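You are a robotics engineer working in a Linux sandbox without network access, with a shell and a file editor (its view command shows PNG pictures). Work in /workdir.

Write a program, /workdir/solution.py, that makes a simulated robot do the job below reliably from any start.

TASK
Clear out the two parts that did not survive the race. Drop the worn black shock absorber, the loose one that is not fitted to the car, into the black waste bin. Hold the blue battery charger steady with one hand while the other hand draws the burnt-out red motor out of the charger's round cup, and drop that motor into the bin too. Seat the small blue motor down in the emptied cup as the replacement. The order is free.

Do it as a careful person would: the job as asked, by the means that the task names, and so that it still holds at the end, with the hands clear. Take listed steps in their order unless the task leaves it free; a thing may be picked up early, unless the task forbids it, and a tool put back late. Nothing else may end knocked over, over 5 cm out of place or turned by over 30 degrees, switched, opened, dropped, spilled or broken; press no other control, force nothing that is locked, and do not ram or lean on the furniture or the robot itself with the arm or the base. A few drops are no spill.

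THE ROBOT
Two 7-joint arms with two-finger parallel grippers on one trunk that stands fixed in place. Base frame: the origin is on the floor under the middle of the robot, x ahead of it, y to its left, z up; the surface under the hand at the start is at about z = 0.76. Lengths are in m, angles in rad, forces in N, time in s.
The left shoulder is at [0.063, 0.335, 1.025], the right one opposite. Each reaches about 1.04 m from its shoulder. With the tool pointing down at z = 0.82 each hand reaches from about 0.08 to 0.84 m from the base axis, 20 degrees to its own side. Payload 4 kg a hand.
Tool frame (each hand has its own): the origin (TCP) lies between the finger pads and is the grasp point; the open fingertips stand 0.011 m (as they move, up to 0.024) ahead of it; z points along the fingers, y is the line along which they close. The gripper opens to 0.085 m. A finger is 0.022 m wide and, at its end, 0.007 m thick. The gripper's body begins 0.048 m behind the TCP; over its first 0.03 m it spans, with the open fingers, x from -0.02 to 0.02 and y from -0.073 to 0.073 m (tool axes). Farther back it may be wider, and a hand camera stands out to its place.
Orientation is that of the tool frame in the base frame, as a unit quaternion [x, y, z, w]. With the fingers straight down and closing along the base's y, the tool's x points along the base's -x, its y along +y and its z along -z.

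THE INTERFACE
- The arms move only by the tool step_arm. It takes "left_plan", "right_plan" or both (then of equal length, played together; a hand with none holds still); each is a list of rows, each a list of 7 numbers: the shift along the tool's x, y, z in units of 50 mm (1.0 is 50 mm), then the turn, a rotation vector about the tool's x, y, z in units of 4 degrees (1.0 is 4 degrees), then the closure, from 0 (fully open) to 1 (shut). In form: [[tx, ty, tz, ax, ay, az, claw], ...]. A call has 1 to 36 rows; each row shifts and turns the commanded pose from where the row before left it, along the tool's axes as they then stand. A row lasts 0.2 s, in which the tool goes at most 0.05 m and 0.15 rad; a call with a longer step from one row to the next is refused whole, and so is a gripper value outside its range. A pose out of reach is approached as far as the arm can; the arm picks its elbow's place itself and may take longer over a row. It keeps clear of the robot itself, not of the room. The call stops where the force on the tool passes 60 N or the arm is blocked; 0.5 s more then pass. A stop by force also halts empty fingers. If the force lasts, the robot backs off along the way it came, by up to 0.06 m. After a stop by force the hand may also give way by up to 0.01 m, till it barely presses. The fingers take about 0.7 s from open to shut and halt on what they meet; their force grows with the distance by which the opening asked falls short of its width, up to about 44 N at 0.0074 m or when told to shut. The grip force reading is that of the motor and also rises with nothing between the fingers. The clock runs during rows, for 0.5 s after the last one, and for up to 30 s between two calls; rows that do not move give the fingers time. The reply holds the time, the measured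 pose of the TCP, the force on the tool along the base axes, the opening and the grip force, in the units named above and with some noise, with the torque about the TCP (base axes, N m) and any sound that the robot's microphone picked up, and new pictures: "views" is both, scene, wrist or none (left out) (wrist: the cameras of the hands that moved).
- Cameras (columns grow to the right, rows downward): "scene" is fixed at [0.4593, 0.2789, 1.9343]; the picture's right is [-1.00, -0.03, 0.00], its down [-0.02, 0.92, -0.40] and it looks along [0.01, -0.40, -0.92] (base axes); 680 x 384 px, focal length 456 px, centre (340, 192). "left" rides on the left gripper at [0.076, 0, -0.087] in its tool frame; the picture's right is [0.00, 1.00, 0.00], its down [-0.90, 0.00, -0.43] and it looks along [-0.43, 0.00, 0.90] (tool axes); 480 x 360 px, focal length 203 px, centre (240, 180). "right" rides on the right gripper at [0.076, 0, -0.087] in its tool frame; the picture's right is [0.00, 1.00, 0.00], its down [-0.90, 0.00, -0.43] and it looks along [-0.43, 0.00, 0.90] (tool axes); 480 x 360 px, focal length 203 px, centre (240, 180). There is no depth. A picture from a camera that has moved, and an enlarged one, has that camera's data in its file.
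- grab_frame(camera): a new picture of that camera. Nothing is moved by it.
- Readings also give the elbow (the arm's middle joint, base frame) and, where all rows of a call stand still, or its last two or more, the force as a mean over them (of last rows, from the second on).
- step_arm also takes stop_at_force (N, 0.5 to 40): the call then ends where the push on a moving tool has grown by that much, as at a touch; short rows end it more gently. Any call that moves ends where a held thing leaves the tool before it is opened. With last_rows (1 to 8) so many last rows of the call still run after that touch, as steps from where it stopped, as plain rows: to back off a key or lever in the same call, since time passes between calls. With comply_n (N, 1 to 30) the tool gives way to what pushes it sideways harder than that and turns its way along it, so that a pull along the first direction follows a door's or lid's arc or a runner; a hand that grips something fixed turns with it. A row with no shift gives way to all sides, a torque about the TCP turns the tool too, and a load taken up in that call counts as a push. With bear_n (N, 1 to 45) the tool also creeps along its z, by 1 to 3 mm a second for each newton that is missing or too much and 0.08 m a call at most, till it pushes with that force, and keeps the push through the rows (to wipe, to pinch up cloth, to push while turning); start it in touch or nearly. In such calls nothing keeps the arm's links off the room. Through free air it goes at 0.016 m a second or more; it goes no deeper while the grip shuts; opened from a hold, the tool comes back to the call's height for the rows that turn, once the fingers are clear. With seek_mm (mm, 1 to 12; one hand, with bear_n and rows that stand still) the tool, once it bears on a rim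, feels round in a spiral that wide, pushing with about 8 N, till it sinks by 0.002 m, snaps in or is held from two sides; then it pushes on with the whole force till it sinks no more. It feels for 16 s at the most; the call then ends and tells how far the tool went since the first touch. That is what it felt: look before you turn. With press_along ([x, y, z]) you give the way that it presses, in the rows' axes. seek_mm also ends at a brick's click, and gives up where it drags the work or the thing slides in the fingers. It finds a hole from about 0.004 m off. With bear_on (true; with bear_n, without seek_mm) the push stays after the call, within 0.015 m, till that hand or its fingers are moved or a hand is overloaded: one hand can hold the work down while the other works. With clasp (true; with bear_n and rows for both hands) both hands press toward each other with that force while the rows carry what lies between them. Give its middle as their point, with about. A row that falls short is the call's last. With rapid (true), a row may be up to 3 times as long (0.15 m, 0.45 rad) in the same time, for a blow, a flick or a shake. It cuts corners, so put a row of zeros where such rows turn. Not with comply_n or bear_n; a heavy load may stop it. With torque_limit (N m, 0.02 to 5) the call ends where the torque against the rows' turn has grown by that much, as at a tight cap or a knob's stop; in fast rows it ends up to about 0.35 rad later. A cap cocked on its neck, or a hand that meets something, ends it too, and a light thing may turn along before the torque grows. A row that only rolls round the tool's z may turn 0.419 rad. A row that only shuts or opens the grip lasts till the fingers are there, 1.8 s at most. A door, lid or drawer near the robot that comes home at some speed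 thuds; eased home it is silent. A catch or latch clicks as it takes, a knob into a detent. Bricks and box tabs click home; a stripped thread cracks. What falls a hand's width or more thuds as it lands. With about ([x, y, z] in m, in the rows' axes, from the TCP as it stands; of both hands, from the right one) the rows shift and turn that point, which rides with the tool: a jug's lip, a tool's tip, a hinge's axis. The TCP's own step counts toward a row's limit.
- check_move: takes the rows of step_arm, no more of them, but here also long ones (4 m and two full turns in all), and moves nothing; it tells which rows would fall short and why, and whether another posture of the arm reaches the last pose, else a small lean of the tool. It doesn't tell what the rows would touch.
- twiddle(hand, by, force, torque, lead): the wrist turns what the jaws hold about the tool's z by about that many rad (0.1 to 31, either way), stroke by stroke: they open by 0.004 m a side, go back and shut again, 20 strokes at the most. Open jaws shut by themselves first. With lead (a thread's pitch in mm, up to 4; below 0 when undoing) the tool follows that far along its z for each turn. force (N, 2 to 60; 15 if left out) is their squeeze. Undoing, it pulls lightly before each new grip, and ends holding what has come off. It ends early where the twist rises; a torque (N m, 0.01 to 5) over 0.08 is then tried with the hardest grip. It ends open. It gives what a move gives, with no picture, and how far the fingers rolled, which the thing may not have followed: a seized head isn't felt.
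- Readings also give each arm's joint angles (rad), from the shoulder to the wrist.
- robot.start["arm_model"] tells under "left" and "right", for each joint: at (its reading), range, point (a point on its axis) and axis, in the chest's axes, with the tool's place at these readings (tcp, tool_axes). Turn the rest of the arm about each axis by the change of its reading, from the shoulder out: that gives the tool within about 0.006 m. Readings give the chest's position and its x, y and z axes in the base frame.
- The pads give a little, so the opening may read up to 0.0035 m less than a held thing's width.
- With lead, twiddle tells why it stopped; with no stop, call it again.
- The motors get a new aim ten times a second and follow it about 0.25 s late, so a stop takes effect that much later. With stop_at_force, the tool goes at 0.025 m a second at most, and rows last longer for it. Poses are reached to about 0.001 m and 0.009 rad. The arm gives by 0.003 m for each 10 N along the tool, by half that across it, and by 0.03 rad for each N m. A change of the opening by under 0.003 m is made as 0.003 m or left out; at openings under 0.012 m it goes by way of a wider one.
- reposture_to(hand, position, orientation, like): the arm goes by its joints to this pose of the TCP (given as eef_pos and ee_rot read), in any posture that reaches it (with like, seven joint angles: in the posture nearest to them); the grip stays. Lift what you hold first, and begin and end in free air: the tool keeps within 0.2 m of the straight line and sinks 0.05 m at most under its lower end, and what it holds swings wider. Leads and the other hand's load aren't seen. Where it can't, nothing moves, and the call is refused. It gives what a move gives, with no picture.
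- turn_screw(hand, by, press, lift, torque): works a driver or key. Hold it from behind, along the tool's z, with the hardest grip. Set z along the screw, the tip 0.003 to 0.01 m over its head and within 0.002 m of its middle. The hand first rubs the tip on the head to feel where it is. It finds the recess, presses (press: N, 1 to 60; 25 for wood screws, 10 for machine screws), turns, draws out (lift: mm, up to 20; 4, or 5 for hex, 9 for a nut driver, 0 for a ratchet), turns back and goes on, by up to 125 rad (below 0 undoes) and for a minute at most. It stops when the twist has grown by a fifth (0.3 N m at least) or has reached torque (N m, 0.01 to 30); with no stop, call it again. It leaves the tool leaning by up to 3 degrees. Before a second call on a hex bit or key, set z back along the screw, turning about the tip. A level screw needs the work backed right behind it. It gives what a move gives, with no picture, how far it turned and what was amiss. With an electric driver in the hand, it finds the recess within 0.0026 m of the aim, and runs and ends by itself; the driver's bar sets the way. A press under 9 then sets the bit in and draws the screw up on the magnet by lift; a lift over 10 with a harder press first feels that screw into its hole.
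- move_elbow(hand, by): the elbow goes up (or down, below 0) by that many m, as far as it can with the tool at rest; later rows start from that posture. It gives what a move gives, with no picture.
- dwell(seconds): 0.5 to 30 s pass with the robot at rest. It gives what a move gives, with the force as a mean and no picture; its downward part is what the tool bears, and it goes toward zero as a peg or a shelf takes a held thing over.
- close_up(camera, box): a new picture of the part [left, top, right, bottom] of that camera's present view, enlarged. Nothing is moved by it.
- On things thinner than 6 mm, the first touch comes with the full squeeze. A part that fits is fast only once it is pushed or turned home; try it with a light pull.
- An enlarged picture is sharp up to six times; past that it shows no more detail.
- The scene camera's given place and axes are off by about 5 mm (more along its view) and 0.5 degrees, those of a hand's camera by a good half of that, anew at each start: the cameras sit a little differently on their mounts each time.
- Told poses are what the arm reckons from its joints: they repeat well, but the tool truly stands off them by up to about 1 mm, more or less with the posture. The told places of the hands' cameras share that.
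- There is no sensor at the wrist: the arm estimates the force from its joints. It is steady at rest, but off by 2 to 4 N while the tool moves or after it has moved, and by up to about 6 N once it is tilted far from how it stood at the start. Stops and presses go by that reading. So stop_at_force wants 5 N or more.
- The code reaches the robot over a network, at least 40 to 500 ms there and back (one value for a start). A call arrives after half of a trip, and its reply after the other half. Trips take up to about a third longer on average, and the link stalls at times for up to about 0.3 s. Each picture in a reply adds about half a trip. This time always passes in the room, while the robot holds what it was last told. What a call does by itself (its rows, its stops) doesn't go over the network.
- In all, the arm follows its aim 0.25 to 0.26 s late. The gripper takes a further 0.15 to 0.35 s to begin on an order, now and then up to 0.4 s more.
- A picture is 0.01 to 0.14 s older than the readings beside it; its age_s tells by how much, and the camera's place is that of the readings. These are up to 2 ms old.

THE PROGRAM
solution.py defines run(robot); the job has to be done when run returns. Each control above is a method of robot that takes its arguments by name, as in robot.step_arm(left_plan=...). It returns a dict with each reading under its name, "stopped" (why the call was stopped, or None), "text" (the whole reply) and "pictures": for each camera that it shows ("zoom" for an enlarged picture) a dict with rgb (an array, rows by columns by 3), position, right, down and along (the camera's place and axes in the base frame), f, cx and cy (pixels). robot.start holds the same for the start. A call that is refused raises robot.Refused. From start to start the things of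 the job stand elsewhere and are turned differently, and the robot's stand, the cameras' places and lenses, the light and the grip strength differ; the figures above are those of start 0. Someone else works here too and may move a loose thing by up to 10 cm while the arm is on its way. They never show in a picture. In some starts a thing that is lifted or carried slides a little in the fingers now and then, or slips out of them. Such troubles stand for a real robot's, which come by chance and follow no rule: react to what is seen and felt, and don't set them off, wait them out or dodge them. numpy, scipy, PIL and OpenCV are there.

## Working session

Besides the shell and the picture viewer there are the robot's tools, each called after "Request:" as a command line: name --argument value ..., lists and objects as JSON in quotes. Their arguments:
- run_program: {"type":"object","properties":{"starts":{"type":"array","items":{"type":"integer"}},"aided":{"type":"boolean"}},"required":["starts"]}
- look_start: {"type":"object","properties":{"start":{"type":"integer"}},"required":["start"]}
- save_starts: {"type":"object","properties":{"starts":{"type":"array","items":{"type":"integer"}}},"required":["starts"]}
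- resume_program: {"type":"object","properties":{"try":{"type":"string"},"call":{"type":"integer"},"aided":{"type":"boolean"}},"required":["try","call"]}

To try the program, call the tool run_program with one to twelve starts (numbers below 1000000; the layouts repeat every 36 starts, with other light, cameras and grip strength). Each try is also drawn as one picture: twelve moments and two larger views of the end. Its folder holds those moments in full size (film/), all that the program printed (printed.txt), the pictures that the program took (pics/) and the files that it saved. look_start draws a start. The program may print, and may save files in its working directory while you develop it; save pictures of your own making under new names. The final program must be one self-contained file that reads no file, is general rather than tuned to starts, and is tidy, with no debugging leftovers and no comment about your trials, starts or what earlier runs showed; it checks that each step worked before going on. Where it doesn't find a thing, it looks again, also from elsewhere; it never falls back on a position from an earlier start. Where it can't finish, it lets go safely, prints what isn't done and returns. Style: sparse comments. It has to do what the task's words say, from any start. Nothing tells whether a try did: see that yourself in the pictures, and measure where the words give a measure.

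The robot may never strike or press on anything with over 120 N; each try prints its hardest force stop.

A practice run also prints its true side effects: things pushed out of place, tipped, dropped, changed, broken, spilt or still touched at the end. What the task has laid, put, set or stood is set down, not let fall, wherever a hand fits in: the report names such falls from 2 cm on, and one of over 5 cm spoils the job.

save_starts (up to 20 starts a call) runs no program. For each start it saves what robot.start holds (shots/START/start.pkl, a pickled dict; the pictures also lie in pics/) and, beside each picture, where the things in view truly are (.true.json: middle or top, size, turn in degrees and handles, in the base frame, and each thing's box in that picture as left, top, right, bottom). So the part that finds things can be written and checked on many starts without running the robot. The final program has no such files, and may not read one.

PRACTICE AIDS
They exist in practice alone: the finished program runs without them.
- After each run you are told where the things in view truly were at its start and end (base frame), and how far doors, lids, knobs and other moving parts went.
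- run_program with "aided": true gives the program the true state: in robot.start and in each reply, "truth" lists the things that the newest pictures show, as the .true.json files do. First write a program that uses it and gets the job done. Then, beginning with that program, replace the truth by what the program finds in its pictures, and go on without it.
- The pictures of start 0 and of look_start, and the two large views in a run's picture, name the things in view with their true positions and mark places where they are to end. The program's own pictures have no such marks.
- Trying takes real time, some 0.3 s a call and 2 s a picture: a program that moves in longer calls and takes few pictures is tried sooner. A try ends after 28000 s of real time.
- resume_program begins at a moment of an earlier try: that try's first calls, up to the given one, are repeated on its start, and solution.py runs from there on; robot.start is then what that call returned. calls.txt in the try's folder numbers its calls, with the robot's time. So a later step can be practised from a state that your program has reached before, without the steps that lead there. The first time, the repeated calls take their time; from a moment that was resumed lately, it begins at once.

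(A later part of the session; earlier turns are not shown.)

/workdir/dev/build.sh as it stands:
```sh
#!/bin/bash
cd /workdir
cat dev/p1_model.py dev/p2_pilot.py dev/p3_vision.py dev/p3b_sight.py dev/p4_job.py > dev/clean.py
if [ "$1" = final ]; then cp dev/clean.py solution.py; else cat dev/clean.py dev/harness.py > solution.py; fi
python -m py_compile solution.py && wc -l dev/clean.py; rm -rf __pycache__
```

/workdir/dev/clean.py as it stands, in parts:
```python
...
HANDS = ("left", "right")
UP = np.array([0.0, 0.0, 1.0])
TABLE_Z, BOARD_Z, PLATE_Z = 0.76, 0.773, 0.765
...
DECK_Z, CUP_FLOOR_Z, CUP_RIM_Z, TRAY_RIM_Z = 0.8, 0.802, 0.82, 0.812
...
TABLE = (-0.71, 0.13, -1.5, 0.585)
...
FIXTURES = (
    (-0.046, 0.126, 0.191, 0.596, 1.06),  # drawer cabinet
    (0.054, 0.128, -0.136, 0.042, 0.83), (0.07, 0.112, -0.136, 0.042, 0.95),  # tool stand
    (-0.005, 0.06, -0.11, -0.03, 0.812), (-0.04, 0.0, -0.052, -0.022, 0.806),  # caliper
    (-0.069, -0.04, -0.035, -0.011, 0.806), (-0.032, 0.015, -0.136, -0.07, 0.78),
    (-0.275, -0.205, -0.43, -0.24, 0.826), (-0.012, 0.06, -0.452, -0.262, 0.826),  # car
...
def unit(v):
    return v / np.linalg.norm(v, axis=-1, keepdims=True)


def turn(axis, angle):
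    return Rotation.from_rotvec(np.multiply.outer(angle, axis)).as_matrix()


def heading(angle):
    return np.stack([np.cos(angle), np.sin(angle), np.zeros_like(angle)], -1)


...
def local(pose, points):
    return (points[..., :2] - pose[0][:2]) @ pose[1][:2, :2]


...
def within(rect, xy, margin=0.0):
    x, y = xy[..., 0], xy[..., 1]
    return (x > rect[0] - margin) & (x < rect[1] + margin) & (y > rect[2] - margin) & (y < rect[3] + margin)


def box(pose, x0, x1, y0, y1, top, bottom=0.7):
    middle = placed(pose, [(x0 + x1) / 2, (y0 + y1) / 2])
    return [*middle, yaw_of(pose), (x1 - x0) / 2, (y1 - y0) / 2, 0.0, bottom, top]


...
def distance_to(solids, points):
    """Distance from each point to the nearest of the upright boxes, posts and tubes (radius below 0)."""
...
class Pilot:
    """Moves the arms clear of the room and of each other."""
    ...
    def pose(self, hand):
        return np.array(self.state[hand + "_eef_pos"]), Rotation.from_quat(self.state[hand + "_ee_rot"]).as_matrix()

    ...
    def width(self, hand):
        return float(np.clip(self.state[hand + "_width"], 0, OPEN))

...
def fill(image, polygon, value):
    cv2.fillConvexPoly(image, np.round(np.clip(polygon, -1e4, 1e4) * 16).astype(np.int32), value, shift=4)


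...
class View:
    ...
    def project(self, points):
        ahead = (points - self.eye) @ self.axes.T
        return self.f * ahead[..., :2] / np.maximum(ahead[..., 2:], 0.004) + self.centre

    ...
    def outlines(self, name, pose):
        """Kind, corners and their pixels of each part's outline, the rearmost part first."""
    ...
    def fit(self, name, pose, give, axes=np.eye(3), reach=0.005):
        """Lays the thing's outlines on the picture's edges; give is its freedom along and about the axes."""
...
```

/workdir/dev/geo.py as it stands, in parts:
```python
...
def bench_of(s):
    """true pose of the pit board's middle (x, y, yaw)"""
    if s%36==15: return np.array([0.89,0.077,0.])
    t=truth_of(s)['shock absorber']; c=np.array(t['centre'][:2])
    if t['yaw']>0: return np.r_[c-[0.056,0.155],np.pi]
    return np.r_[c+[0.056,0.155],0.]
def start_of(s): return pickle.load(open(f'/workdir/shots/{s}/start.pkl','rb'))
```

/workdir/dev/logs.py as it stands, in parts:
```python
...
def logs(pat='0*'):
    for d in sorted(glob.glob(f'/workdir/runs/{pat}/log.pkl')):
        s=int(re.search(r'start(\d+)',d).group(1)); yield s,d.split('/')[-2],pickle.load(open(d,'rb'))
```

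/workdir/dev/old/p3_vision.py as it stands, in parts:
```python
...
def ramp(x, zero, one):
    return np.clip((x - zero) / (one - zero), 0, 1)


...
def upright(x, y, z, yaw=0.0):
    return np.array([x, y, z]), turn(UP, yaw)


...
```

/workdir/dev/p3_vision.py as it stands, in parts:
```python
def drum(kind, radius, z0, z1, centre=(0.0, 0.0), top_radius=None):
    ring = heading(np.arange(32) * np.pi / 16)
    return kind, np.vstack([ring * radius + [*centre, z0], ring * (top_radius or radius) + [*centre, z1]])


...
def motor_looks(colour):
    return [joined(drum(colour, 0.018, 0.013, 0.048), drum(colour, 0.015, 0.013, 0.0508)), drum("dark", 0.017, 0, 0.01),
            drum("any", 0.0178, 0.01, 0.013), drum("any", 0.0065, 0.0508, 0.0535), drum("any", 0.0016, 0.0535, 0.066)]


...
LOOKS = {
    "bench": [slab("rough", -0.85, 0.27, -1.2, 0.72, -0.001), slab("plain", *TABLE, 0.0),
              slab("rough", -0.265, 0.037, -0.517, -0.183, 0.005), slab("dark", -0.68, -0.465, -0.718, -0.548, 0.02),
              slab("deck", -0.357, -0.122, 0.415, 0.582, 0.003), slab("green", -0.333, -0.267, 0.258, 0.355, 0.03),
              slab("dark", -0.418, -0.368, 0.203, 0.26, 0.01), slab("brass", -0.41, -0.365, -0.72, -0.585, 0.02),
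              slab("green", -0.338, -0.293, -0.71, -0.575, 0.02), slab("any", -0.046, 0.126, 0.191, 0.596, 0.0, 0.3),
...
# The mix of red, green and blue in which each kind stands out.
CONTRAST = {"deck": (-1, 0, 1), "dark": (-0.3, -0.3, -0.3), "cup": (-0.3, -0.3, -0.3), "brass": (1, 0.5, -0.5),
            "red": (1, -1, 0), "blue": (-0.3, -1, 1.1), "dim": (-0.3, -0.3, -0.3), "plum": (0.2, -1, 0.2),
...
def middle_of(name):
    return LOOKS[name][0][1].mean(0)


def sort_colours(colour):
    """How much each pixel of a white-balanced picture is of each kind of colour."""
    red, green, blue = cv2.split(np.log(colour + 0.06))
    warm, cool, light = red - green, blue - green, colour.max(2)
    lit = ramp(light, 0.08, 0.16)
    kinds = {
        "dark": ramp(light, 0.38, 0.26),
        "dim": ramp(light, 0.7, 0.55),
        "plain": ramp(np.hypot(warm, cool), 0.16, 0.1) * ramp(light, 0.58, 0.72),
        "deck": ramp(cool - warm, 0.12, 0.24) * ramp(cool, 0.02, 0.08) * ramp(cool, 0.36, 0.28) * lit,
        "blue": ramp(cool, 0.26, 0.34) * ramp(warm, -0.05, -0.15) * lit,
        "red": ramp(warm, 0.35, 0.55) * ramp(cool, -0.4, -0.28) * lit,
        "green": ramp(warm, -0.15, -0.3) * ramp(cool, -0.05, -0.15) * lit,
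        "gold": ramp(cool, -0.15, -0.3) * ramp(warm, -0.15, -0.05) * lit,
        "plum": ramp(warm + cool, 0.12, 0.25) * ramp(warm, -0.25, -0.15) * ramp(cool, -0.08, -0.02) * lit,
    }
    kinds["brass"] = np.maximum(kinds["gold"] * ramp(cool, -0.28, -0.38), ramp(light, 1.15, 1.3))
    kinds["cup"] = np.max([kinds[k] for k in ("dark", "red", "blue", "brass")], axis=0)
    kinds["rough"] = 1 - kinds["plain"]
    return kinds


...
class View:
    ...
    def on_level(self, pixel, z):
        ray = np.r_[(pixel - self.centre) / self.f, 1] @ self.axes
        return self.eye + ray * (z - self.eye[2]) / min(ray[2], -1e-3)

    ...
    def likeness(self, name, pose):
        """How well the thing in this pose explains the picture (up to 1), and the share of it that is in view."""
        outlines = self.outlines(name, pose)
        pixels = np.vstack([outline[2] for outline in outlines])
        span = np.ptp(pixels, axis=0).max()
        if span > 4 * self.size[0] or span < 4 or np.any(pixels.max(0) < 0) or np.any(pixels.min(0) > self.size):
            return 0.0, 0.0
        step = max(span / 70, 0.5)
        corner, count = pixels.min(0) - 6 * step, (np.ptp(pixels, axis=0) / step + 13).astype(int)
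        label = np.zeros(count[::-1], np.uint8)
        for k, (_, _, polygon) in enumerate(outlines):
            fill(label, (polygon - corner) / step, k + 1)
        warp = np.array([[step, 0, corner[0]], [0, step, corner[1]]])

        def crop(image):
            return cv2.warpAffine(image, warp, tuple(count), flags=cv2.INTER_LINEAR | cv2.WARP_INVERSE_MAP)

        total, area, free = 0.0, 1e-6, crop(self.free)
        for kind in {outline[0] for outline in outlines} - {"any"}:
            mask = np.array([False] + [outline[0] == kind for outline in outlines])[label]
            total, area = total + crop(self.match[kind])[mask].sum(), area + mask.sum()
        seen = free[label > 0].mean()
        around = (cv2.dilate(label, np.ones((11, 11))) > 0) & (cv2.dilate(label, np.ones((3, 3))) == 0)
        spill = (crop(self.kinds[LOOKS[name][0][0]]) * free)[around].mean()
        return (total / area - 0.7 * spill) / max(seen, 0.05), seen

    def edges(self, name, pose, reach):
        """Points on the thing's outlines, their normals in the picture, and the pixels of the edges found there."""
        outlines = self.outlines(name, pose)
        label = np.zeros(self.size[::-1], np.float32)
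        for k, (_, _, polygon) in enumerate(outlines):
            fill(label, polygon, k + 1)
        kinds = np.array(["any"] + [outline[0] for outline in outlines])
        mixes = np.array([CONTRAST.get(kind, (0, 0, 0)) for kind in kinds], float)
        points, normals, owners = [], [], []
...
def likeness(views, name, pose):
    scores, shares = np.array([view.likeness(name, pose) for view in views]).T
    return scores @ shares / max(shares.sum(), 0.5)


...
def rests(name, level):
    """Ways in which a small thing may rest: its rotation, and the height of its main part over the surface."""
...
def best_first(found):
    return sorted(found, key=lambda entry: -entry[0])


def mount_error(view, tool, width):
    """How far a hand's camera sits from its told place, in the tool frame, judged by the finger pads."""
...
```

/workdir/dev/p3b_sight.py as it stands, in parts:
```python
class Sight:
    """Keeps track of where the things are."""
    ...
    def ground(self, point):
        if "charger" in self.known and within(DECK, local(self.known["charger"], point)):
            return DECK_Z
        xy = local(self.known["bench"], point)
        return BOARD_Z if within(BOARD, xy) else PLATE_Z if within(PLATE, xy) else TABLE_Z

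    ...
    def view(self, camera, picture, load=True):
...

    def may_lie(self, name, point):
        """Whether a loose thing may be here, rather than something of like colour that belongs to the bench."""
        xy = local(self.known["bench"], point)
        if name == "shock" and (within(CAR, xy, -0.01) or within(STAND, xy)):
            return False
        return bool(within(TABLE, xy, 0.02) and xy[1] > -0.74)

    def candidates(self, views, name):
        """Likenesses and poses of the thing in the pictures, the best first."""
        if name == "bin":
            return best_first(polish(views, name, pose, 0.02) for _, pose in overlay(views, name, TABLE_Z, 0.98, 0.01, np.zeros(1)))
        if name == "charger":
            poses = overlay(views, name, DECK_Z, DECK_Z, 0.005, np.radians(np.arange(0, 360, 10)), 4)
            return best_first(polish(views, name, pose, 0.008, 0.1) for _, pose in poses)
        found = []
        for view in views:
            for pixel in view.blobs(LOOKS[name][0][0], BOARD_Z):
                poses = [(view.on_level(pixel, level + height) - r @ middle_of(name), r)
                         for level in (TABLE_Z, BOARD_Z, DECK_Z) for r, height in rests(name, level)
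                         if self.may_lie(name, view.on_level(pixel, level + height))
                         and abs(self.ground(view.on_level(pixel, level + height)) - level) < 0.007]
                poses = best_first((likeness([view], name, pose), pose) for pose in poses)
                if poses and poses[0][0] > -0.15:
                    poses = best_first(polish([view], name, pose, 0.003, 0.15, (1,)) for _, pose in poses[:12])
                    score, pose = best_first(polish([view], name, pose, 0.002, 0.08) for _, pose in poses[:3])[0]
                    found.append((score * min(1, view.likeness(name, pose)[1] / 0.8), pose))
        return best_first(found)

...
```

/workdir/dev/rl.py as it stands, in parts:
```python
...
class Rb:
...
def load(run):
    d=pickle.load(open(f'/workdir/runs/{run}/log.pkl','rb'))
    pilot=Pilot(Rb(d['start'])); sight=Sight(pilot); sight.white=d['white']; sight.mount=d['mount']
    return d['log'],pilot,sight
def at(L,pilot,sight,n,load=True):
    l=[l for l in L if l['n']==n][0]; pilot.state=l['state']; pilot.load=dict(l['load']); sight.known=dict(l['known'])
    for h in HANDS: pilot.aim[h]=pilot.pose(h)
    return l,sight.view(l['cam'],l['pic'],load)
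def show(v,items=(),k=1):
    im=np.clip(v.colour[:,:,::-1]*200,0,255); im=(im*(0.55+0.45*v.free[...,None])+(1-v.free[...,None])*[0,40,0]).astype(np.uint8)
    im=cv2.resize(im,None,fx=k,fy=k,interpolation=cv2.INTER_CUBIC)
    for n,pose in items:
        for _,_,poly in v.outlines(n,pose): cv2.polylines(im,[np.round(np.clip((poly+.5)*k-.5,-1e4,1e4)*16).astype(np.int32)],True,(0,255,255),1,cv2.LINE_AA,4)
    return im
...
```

View /workdir/v/rl.png

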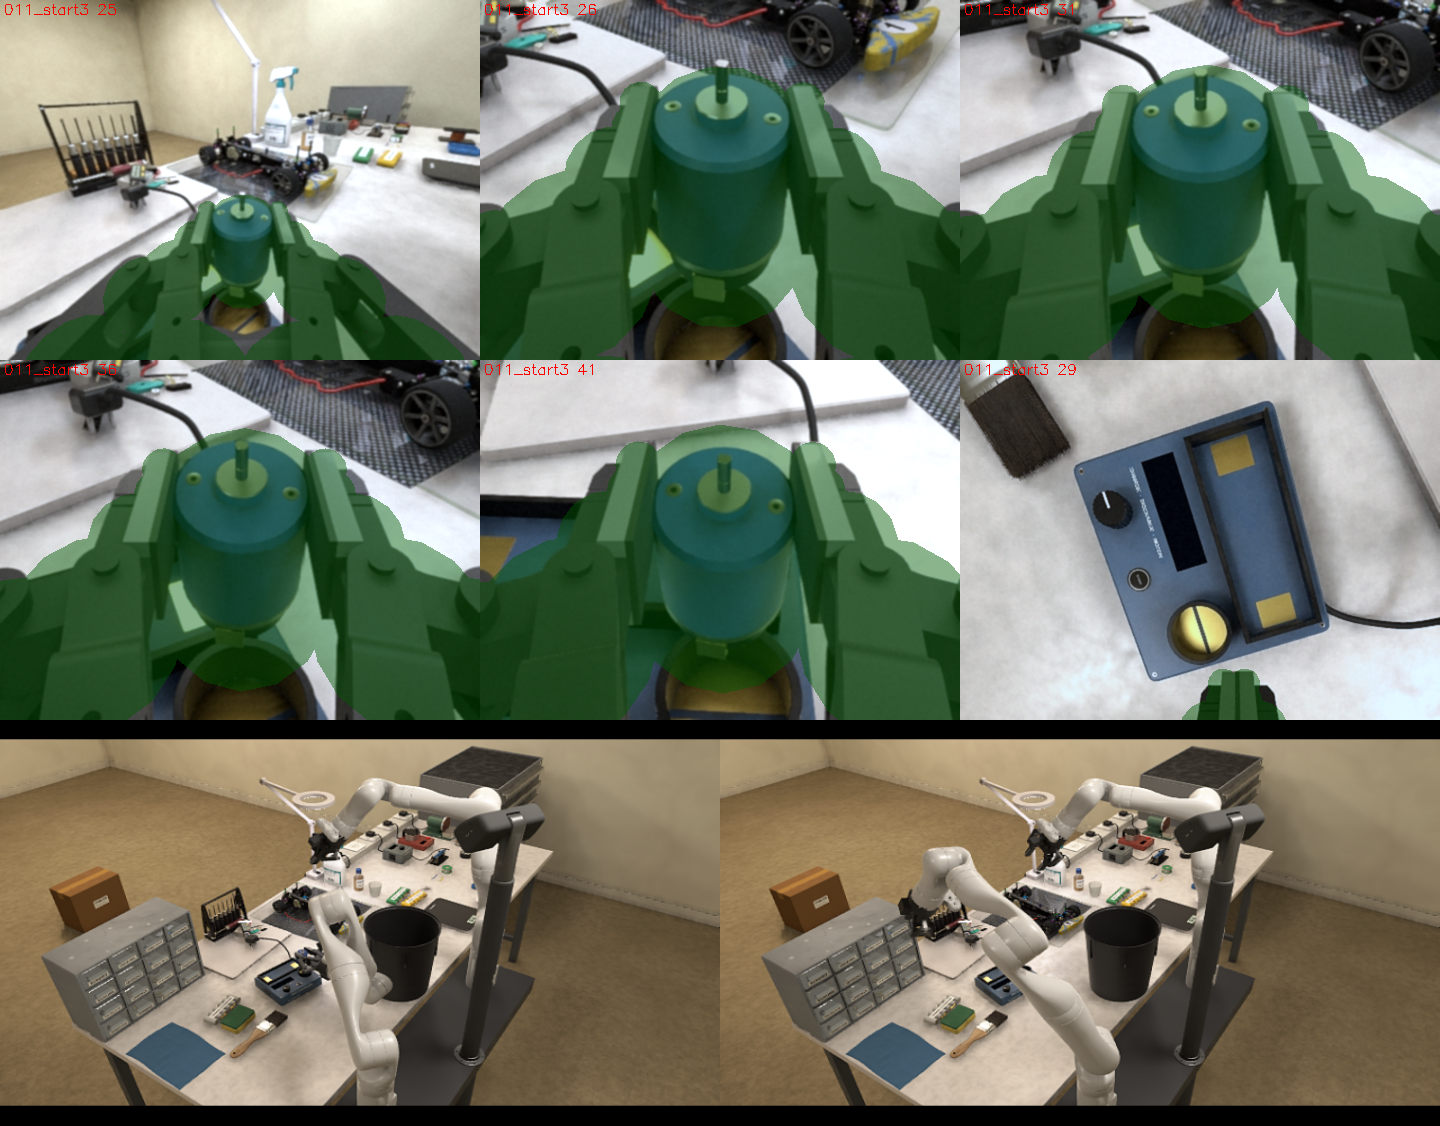

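```bash
cd /workdir && cat dev/logs.py && python - <<'EOF'
p='dev/p3_vision.py'; s=open(p).read()
old=s[s.index("        total, area, free = 0.0, 1e-6, crop(self.free)"):s.index("    def edges(")]
new='''        free, outside = crop(self.free), cv2.dilate(label, np.ones((3, 3))) == 0
        total, area, seen = 0.0, 0.0, free[label > 0].mean()
        for kind in {outline[0] for outline in outlines} - {"any"}:
            mask = np.array([False] + [outline[0] == kind for outline in outlines])[label]
            if mask.any():
                around = (cv2.dilate(np.uint8(mask), np.ones((11, 11))) > 0) & ~mask
                spill = (crop(self.kinds[kind]) * outside * free)[around].sum() / (free[around].sum() + 1)
                total += crop(self.match[kind])[mask].sum() - spill * free[mask].sum()
                area += free[mask].sum()
                if kind == LOOKS[name][0][0]:
                    seen = min(seen, free[mask].mean())
        return total / (area + 1), seen

'''
s=s.replace(old,new)
s=s.replace('''drum(colour, 0.015, 0.013, 0.0508)), drum("dark", 0.017, 0, 0.01),''','''drum(colour, 0.015, 0.013, 0.0508)), drum("bell", 0.017, 0, 0.01),''')
s=s.replace('''"cup": (-0.3, -0.3, -0.3), "brass"''','''"cup": (-0.3, -0.3, -0.3), "bell": (-0.3, -0.3, -0.3),\n            "brass"''')
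s=s.replace('''    kinds["cup"] = np.max([kinds[k] for k in ("dark", "red", "blue", "brass")], axis=0)
''','''    kinds["cup"] = np.max([kinds[k] for k in ("dark", "red", "blue", "brass")], axis=0)
    kinds["bell"] = np.maximum(kinds["dark"], kinds["gold"]) * (1 - kinds["red"]) * (1 - kinds["blue"])
''')
open(p,'w').write(s)
p='dev/p3b_sight.py'; s=open(p).read()
old=s[s.index("    def may_lie("):s.index("    def candidates(")]
new='''    def may_lie(self, view, point):
        """Whether the view could show a loose thing here, rather than something of like colour on the bench."""
        xy, tall = local(self.known["bench"], point), [box(self.known["bench"], *fixture) for fixture in FIXTURES]
        line = point + UP * 0.01 + unit(view.eye - point) * np.arange(0.01, 0.25, 0.015)[:, None]
        return within(TABLE, xy, 0.02) and distance_to(tall, line).min() > -0.008

'''
s=s.replace(old,new)
old=s[s.index("                poses = [(view.on_level(pixel, level + height)"):s.index("                poses = best_first((likeness([view], name, pose), pose)")]
new='''                levels = [level for level in (TABLE_Z, BOARD_Z, DECK_Z) if self.may_lie(view, view.on_level(pixel, level + 0.01))]
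                poses = [(view.on_level(pixel, level + height) - r @ middle_of(name), r)
                         for level in levels for r, height in rests(name, level)
                         if abs(self.ground(view.on_level(pixel, level + height)) - level) < 0.007]
'''
s=s.replace(old,new)
open(p,'w').write(s)
EOF
dev/build.sh
cat > dev/q2.py <<'EOF'
"""true vs false detection scores over all logged hand pictures"""
import sys,time; sys.path.insert(0,'/workdir/dev')
exec(open('/workdir/dev/rl.py').read().split("if __name__")[0])
from geo import start_of,bench_of
from logs import logs
def old_frames():
    for s,d,L in logs('00[89]'):
        st=start_of(s); pilot=Pilot(Rb(st)); sight=Sight(pilot)
        for c,p in st['pictures'].items():
            v=sight.view(c,p)
            if c in HANDS: sight.mount[c]=mount_error(v,pilot.pose(c),pilot.width(c))
        b=bench_of(s); ch=None
        for i,l in enumerate(L):
            for t in l['truth']:
                if t['name']=='battery charger': ch=upright(*t['centre'][:2],DECK_Z,np.radians(t['yaw']))
            if l['cam']=='scene' or any(l['held'].values()) or l['pic']['f']>300: continue
            pilot.state=l['state']; sight.known={'bench':upright(b[0],b[1],TABLE_Z,b[2])}
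            if ch: sight.known['charger']=ch
            yield f'{d[-12:]}:{i}',sight,sight.view(l['cam'],l['pic']),l['truth']
def new_frames(pat):
    for d in sorted(glob.glob(f'/workdir/runs/{pat}_*/log.pkl')):
        run=d.split('/')[-2]; L,pilot,sight=load(run)
        for l in L:
            if l['cam']=='scene' or l['zoom'] or l['held'][1] or 'bench' not in l['known'] or not l['truth']: continue
            _,v=at(L,pilot,sight,l['n']); yield f"{run}:{l['n']}",sight,v,l['truth']
def true_axis(t,truth):
    if t['name']=='shock absorber': return heading(np.radians(t['yaw']))
    if t['tilt']<3: return UP
    sh=[u for u in truth if u['name']=='motor shaft' and np.linalg.norm(np.array(t['centre'])-u['centre'])<0.02]
    return unit(np.array(sh[0]['centre'])-t['centre']) if sh else None
if __name__=='__main__':
    import itertools
    good={n:[] for n in ('shock','red','blue')}
    for tag,sight,v,truth in (old_frames() if sys.argv[1]=='old' else new_frames(sys.argv[1])):
        for name in good:
            ts=[t for t in truth if t['name']==('shock absorber' if name=='shock' else 'electric motor')]
            for k,(s,p) in enumerate(sight.candidates([v],name)):
                c=p[0]+p[1][:,2]*(0 if name=='shock' else 0.027)
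                t=min(ts,key=lambda t:np.linalg.norm(c-t['centre']),default=None)
                if t is not None and np.linalg.norm(c-t['centre'])<0.03:
                    if k==0:
                        good[name].append(s); a=true_axis(t,truth)
                        if a is not None and s>0.4 and (abs(a@p[1][:,2]) if name=='shock' else a@p[1][:,2])<0.85: print('AXIS',tag,name,round(s,2),p[1][:,2].round(2),a.round(2),np.round(v.likeness(name,p),2))
                elif s>0.3: print('FALSE',tag,name,k,round(s,2),local(sight.known['bench'],c).round(3),np.round(v.likeness(name,p),2)); break
    for n,g in good.items(): print(n,len(g),np.sort(g).round(2))
EOF
(python dev/q2.py old > /tmp/o.txt 2>&1 &) ; python dev/q2.py '01[01]'; sleep 20; cat /tmp/o.txt
```

```text
import pickle,glob,re,numpy as np
def logs(pat='0*'):
    for d in sorted(glob.glob(f'/workdir/runs/{pat}/log.pkl')):
        s=int(re.search(r'start(\d+)',d).group(1)); yield s,d.split('/')[-2],pickle.load(open(d,'rb'))
1644 dev/clean.py
FALSE 010_start0:6 shock 1 0.31 [-0.115 -0.263] [0.31 0.9 ]
FALSE 010_start0:16 shock 0 0.46 [ 0.067 -0.126] [0.46 1.  ]
FALSE 011_start11:8 shock 0 0.52 [-0.34  -0.034] [0.52 1.  ]
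FALSE 011_start12:10 shock 0 0.51 [-0.303 -0.021] [0.51 1.  ]
FALSE 011_start12:12 shock 0 0.44 [-0.015 -0.261] [0.44 1.  ]
FALSE 011_start13:10 shock 0 0.43 [-0.453  0.002] [0.43 1.  ]
FALSE 011_start13:12 shock 0 0.41 [-0.36  -0.016] [0.41 1.  ]
FALSE 011_start14:6 shock 1 0.35 [-0.122 -0.282] [0.35 1.  ]
FALSE 011_start14:10 shock 0 0.41 [-0.512  0.011] [0.41 1.  ]
FALSE 011_start14:15 shock 0 0.39 [-0.428  0.026] [0.39 1.  ]
FALSE 011_start14:17 shock 0 0.36 [-0.489  0.022] [0.36 1.  ]
FALSE 011_start3:10 shock 0 0.5 [-0.447 -0.005] [0.5 1. ]
FALSE 011_start3:23 shock 0 0.39 [-0.059 -0.25 ] [0.39 1.  ]
FALSE 011_start4:4 shock 1 0.34 [-0.001 -0.264] [0.54 0.5 ]
FALSE 011_start4:6 shock 1 0.39 [-0.203 -0.063] [0.39 0.94]
AXIS 011_start4:6 red 0.7 [ 0.48 -0.88  0.  ] [0. 0. 1.] [0.98 0.58]
FALSE 011_start4:10 shock 0 0.52 [-0.181 -0.088] [0.52 1.  ]
FALSE 011_start4:20 shock 0 0.39 [-0.044 -0.247] [0.39 1.  ]
shock 14 [0.45 0.53 0.55 0.56 0.58 0.58 0.59 0.6  0.6  0.64 0.67 0.67 0.69 0.74]
red 19 [0.65 0.68 0.68 0.7  0.74 0.77 0.77 0.78 0.78 0.79 0.81 0.83 0.85 0.85
 0.87 0.88 0.89 0.89 0.9 ]
blue 34 [0.   0.03 0.09 0.12 0.14 0.16 0.2  0.33 0.46 0.53 0.58 0.58 0.59 0.59
 0.59 0.6  0.62 0.65 0.68 0.68 0.69 0.71 0.71 0.74 0.75 0.75 0.76 0.76
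 0.8  0.83 0.84 0.84 0.85 0.86]
shock 0 []
red 0 []
blue 0 []
```

```bash
cd /workdir && cat > dev/q3.py <<'EOF'
import sys; sys.path.insert(0,'/workdir/dev'); sys.argv=['x']
exec(open('/workdir/dev/q2.py').read().split("if __name__=='__main__':\n    import itertools")[0])
ims=[]
for run in ('010_start0','011_start3','011_start4','011_start12','011_start13','011_start14'):
    L,pilot,sight=load(run); l,v=at(L,pilot,sight,7)
    pose=L[7]['known'].get('shock') or l['known']['shock']
    px=v.project(pose[0]).astype(int); c=np.clip(px-120,0,[240,120])
    cr=lambda im:im[c[1]:c[1]+240,c[0]:c[0]+240]
    k=np.dstack([v.kinds['plum'],v.kinds['gold'],v.kinds['dim']*0.5])*255
    ims.append(np.vstack([cr(np.clip(v.colour[:,:,::-1]*300,0,255).astype(np.uint8)),cr(k.astype(np.uint8)),cr(show(v,[('shock',pose)]))]))
    m=np.zeros((360,480),np.uint8); fill(m,[o for o in v.outlines('shock',pose) if o[0]=='plum'][0][2],1)
    col=v.colour[m>0]; lg=np.log(col+0.06); print(run,np.percentile(lg[:,0]-lg[:,1],[10,50,90]).round(2),np.percentile(lg[:,2]-lg[:,1],[10,50,90]).round(2),np.percentile(col.max(1),[10,50,90]).round(2))
cv2.imwrite('/workdir/v/a.png',np.hstack(ims))
EOF
python dev/q3.py
```

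```text
010_start0 [-0.    0.36  0.57] [-0.    0.08  0.51] [0.31 0.53 0.76]
011_start3 [-0.04  0.33  0.58] [0.01 0.07 0.56] [0.27 0.46 0.59]
011_start4 [-0.03  0.4   0.64] [0.02 0.1  0.58] [0.23 0.44 0.61]
011_start12 [-0.01  0.34  0.58] [-0.02  0.06  0.54] [0.28 0.5  0.71]
011_start13 [-0.04  0.25  0.55] [-0.05  0.09  0.54] [0.32 0.47 0.79]
011_start14 [-0.    0.33  0.55] [0.01 0.07 0.49] [0.31 0.48 0.6 ]
```

View /workdir/v/a.png

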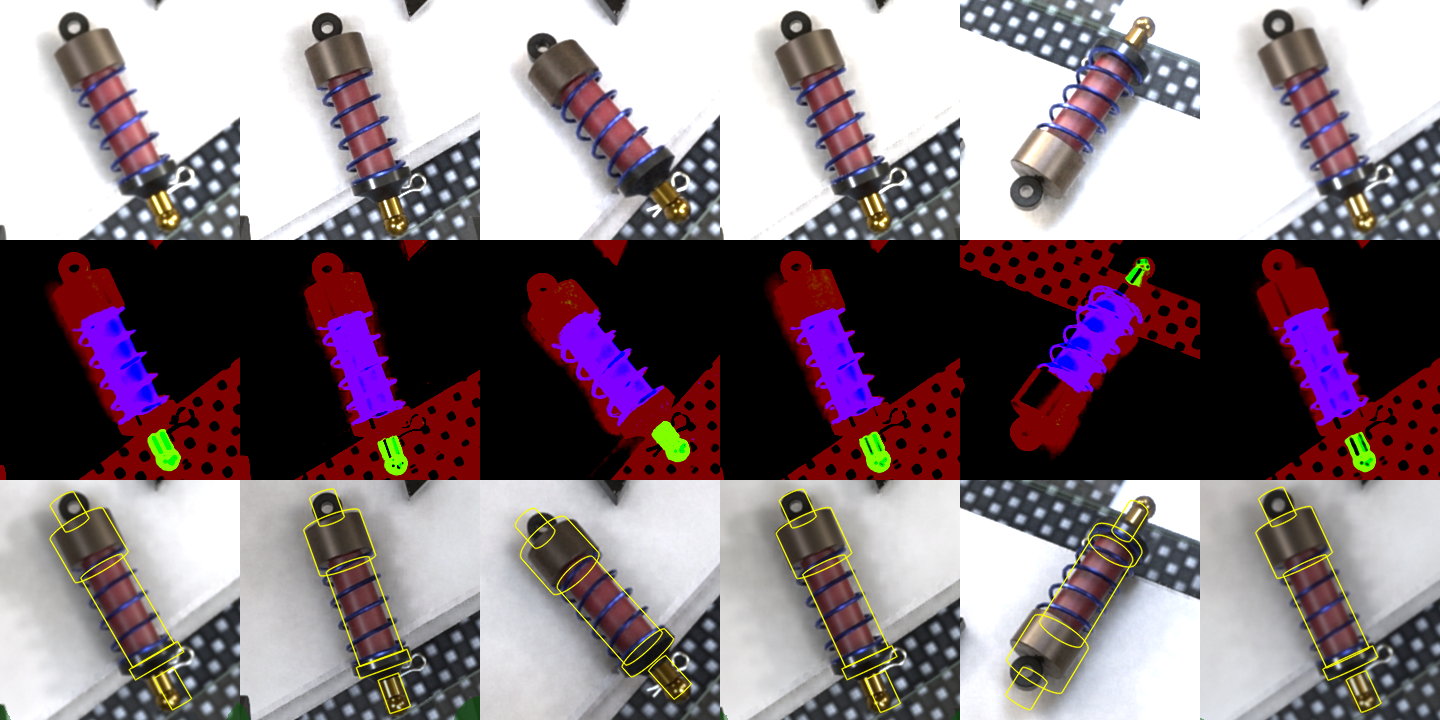

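```bash
cd /workdir && python - <<'EOF'
p='dev/p3_vision.py'; s=open(p).read()
s=s.replace('''                total += crop(self.match[kind])[mask].sum() - spill * free[mask].sum()
                area += free[mask].sum()
''','''                weight = 3 if kind == "gold" else 1
                total += weight * (crop(self.match[kind])[mask].sum() - spill * free[mask].sum())
                area += weight * free[mask].sum()
''')
s=s.replace('''ramp(warm, -0.25, -0.15) * ramp(cool, -0.08, -0.02) * lit,''','''ramp(abs(warm - 0.25), 0.5, 0.38) * ramp(cool, -0.08, -0.02) * lit,''')
open(p,'w').write(s)
EOF
dev/build.sh; sed -i "s/logs('00\[89\]')/logs('00[89]*')/" dev/q2.py
(python dev/q2.py old > /tmp/o.txt 2>&1 &) ; python dev/q2.py '01[01]'; sleep 45; cat /tmp/o.txt
```

```text
1645 dev/clean.py
FALSE 010_start0:16 shock 0 0.4 [ 0.063 -0.112] [0.4 1. ]
FALSE 011_start12:12 shock 0 0.37 [-0.014 -0.261] [0.37 0.99]
FALSE 011_start4:4 shock 1 0.34 [-0.001 -0.263] [0.54 0.51]
FALSE 011_start4:6 shock 1 0.32 [-0.003 -0.267] [0.32 1.  ]
AXIS 011_start4:6 red 0.7 [ 0.48 -0.88  0.  ] [0. 0. 1.] [0.98 0.58]
FALSE 011_start4:10 shock 0 0.35 [-0.181 -0.088] [0.35 1.  ]
FALSE 011_start4:20 shock 0 0.37 [-0.047 -0.239] [0.37 1.  ]
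shock 14 [0.43 0.47 0.48 0.48 0.5  0.53 0.54 0.55 0.56 0.56 0.63 0.63 0.66 0.71]
red 19 [0.65 0.68 0.68 0.7  0.74 0.77 0.77 0.78 0.78 0.79 0.81 0.83 0.85 0.85
 0.87 0.88 0.89 0.89 0.9 ]
blue 34 [0.   0.03 0.09 0.12 0.14 0.16 0.2  0.33 0.46 0.53 0.58 0.58 0.59 0.59
 0.59 0.6  0.62 0.65 0.68 0.68 0.69 0.71 0.71 0.74 0.75 0.75 0.76 0.76
 0.8  0.83 0.84 0.84 0.85 0.86]
```

```bash
cd /workdir && sleep 30; cat /tmp/o.txt; cat > dev/q4.py <<'EOF'
import sys; sys.path.insert(0,'/workdir/dev'); sys.argv=['x']
exec(open('/workdir/dev/q2.py').read().split("if __name__=='__main__':\n    import itertools")[0])
for run in ('010_start0','011_start3','011_start4','011_start12','011_start13','011_start14'):
    L,pilot,sight=load(run); l,v=at(L,pilot,sight,7)
    print(run,round(likeness([v],'shock',L[7]['known'].get('shock') or l['known']['shock']),2),[round(s,2) for s,p in sight.candidates([v],'shock')[:2]])
L,pilot,sight=load('011_start11'); l,v=at(L,pilot,sight,7); print('false',likeness([v],'shock',L[7]['known']['shock']))
ims=[]
L,pilot,sight=load('011_start3')
for n in (26,31,36,41):
    l,v=at(L,pilot,sight,n,False); h,_,g=l['held']; p,r=pilot.pose(h); pose=(p+r@g[0],r@g[1])
    t=[t for t in l['truth'] if t['name']=='electric motor' and np.linalg.norm(t['centre']-p)<0.06][0]; a=true_axis(t,l['truth'])
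    sh=[u for u in l['truth'] if u['name']=='motor shaft' and np.linalg.norm(np.array(t['centre'])-u['centre'])<0.02]; a=unit(np.array(sh[0]['axis'],float))
    print(n,'true',((t['centre']-a*0.027-p)@r*1000).round(1),(a@r).round(2),'prior',(g[0]*1000).round(1),g[1][:,2].round(2))
    for a0 in (-0.4,-0.2,0,0.2,0.4):
        R=turn(r[:,1],a0); mid=pose[0]+pose[1][:,2]*0.0395
        f=v.fit('blue',(mid+R@(pose[0]-mid),R@pose[1]),[0.005,0.001,0.005,0,0.3,0],r)
        print('    ',a0,((f[0]-p)@r*1000).round(1),(f[1][:,2]@r).round(2),round(v.likeness('blue',f)[0],3),len(v.edges('blue',f,2)[0]))
        if a0==0: ims.append(show(v,[('blue',f)]))
cv2.imwrite('/workdir/v/a.png',np.hstack([i[:,100:380] for i in ims]))
EOF
python dev/q4.py
```

```text
FALSE 008_start0:8 shock 1 0.31 [ 0.078 -0.122] [0.31 0.99]
FALSE 008_start0:30 shock 0 0.45 [-0.634 -0.751] [0.45 1.  ]
FALSE 008_start1:0 shock 0 0.58 [-0.032 -0.175] [0.58 1.  ]
FALSE 008_start1:0 red 0 0.34 [-0.196  0.057] [0.55 0.49]
AXIS 008_start1:20 blue 0.75 [-0.59 -0.35  0.73] [0. 0. 1.] [0.91 0.66]
FALSE 008_start5:0 shock 1 0.31 [-0.151 -0.287] [0.41 0.6 ]
FALSE 008_start5:6 blue 0 0.58 [0.139 0.179] [0.58 1.  ]
FALSE 008_start5:14 shock 1 0.43 [-0.132 -0.273] [0.43 1.  ]
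FALSE 008_start5:20 shock 0 0.49 [-0.122 -0.263] [0.49 0.82]
AXIS 008_start5:20 red 0.64 [0. 0. 1.] [ 0.86 -0.51  0.  ] [0.64 1.  ]
FALSE 008_start8:0 blue 0 0.63 [0.083 0.145] [0.63 1.  ]
AXIS 008_start8:16 blue 0.7 [-0.44  0.52  0.73] [0. 0. 1.] [0.93 0.61]
AXIS 009_start10:2 blue 0.6 [-0.93  0.38  0.  ] [0. 0. 1.] [0.83 0.57]
FALSE 009_start10:6 shock 0 0.33 [-0.141 -0.281] [0.33 0.94]
FALSE 009_start10:11 shock 0 0.39 [-0.044 -0.258] [0.39 1.  ]
FALSE 009_start11:22 shock 1 0.34 [-0.632 -0.756] [0.34 1.  ]
AXIS 009_start11:22 blue 0.53 [-0.52 -0.44  0.73] [0. 0. 1.] [0.64 0.66]
AXIS 009_start2:6 shock 0.41 [0.64 0.77 0.  ] [ 0. -1.  0.] [0.41 1.  ]
FALSE 009_start2:6 shock 1 0.33 [ 0.045 -0.706] [0.33 1.  ]
FALSE 009_start2:22 shock 1 0.33 [-0.091 -0.265] [0.33 1.  ]
AXIS 009_start3:2 blue 0.64 [-0.98 -0.22  0.  ] [0. 0. 1.] [0.89 0.58]
FALSE 009_start4:0 shock 0 0.35 [-0.078 -0.246] [0.35 1.  ]
FALSE 009_start4:6 shock 0 0.42 [-0.013 -0.271] [0.42 1.  ]
FALSE 009_start6:22 shock 0 0.31 [-0.055 -0.255] [0.31 1.  ]
AXIS 009_start6:22 blue 0.67 [-0.72 -0.7   0.  ] [0. 0. 1.] [0.91 0.59]
FALSE 009_start7:10 shock 1 0.32 [ 0.085 -0.126] [0.32 0.99]
FALSE 009_start7:22 shock 0 0.38 [-0.082 -0.266] [0.38 1.  ]
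FALSE 009_start9:6 shock 0 0.43 [-0.591 -0.239] [0.43 1.  ]
FALSE 009_start9:18 shock 0 0.43 [-0.122 -0.26 ] [0.43 0.97]
FALSE 009_start9:24 shock 1 0.33 [-0.086 -0.264] [0.33 1.  ]
shock 44 [0.2  0.21 0.27 0.33 0.35 0.35 0.39 0.4  0.41 0.42 0.42 0.44 0.45 0.45
 0.48 0.48 0.48 0.49 0.5  0.51 0.52 0.52 0.56 0.57 0.57 0.57 0.57 0.57
 0.57 0.57 0.58 0.58 0.59 0.61 0.63 0.64 0.65 0.66 0.68 0.69 0.7  0.7
 0.71 0.73]
red 40 [-0.1   0.15  0.16  0.16  0.17  0.36  0.5   0.54  0.62  0.63  0.64  0.67
  0.69  0.7   0.72  0.75  0.76  0.77  0.78  0.79  0.79  0.8   0.8   0.82
  0.82  0.82  0.83  0.84  0.85  0.85  0.86  0.86  0.87  0.87  0.87  0.87
  0.89  0.9   0.9   0.91]
blue 53 [0.05 0.07 0.2  0.36 0.37 0.46 0.5  0.53 0.53 0.54 0.58 0.6  0.6  0.61
 0.62 0.63 0.64 0.64 0.64 0.65 0.66 0.66 0.67 0.68 0.68 0.7  0.7  0.71
 0.71 0.72 0.73 0.73 0.73 0.75 0.75 0.76 0.76 0.77 0.77 0.77 0.77 0.77
 0.78 0.78 0.78 0.81 0.84 0.84 0.85 0.86 0.87 0.88 0.89]
010_start0 0.56 [np.float32(0.72)]
011_start3 0.66 [np.float32(0.69)]
011_start4 0.65 [np.float32(0.71)]
011_start12 0.56 [np.float32(0.69)]
011_start13 0.4 [np.float32(0.5)]
011_start14 0.62 [np.float32(0.63)]
false 0.2729098
26 true [-41.6   0.4  15.7] [ 1.    0.   -0.09] prior [-39.5   0.   10.1] [ 1. -0. -0.]
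     -0.4 [-40.1   0.2   4. ] [0.98 0.   0.18] 0.4 31
     -0.2 [-37.    0.1   6.4] [1.   0.   0.06] 0.431 37
     0 [-38.7   0.3   9.9] [1.   0.   0.04] 0.462 53
     0.2 [-38.9   0.2  18.6] [ 0.98 -0.   -0.2 ] 0.552 104
     0.4 [-33.9   0.3  19.1] [ 0.93  0.   -0.38] 0.482 73
31 true [-42.   -0.   18.9] [ 0.99 -0.01 -0.16] prior [-38.8   0.3  11.1] [ 1.  0. -0.]
     -0.4 [-34.7   0.3  -2.2] [0.93 0.   0.36] 0.367 20
     -0.2 [-37.3  -0.3   8.7] [ 1.    0.   -0.01] 0.42 43
     0 [-38.3  -0.4  11.2] [ 1.    0.   -0.03] 0.446 40
     0.2 [-40.6  -0.3  20.5] [ 0.99  0.   -0.16] 0.558 115
     0.4 [-38.6  -0.4  21.3] [ 0.96  0.   -0.26] 0.548 105
36 true [-43.8   0.   24. ] [ 0.97 -0.   -0.23] prior [-38.2  -0.4  10.2] [ 1.  0. -0.]
     -0.4 [-37.6  -0.3   1.1] [0.96 0.   0.28] 0.321 14
     -0.2 [-39.5  -0.6  10.3] [1.   0.   0.01] 0.368 34
     0 [-39.9  -0.6  14.9] [ 0.99  0.   -0.1 ] 0.41 42
     0.2 [-44.   -0.5  24.6] [ 0.99  0.   -0.17] 0.547 121
     0.4 [-41.3  -0.6  25.4] [ 0.96  0.   -0.29] 0.546 102
41 true [-49.   -0.2  25.3] [ 0.96  0.   -0.27] prior [-40.   -0.7  14.9] [ 0.99  0.   -0.1 ]
     -0.4 [-33.7  -0.1  -8.6] [0.79 0.   0.61] 0.502 16
     -0.2 [-39.   -0.7  -2.2] [0.86 0.   0.51] 0.48 16
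     0 [-49.6  -0.4  27.1] [ 0.98  0.   -0.21] 0.727 107
     0.2 [-49.5  -0.4  27. ] [ 0.98  0.   -0.21] 0.727 105
     0.4 [-48.5  -0.4  28.8] [ 0.96  0.   -0.28] 0.731 82
```

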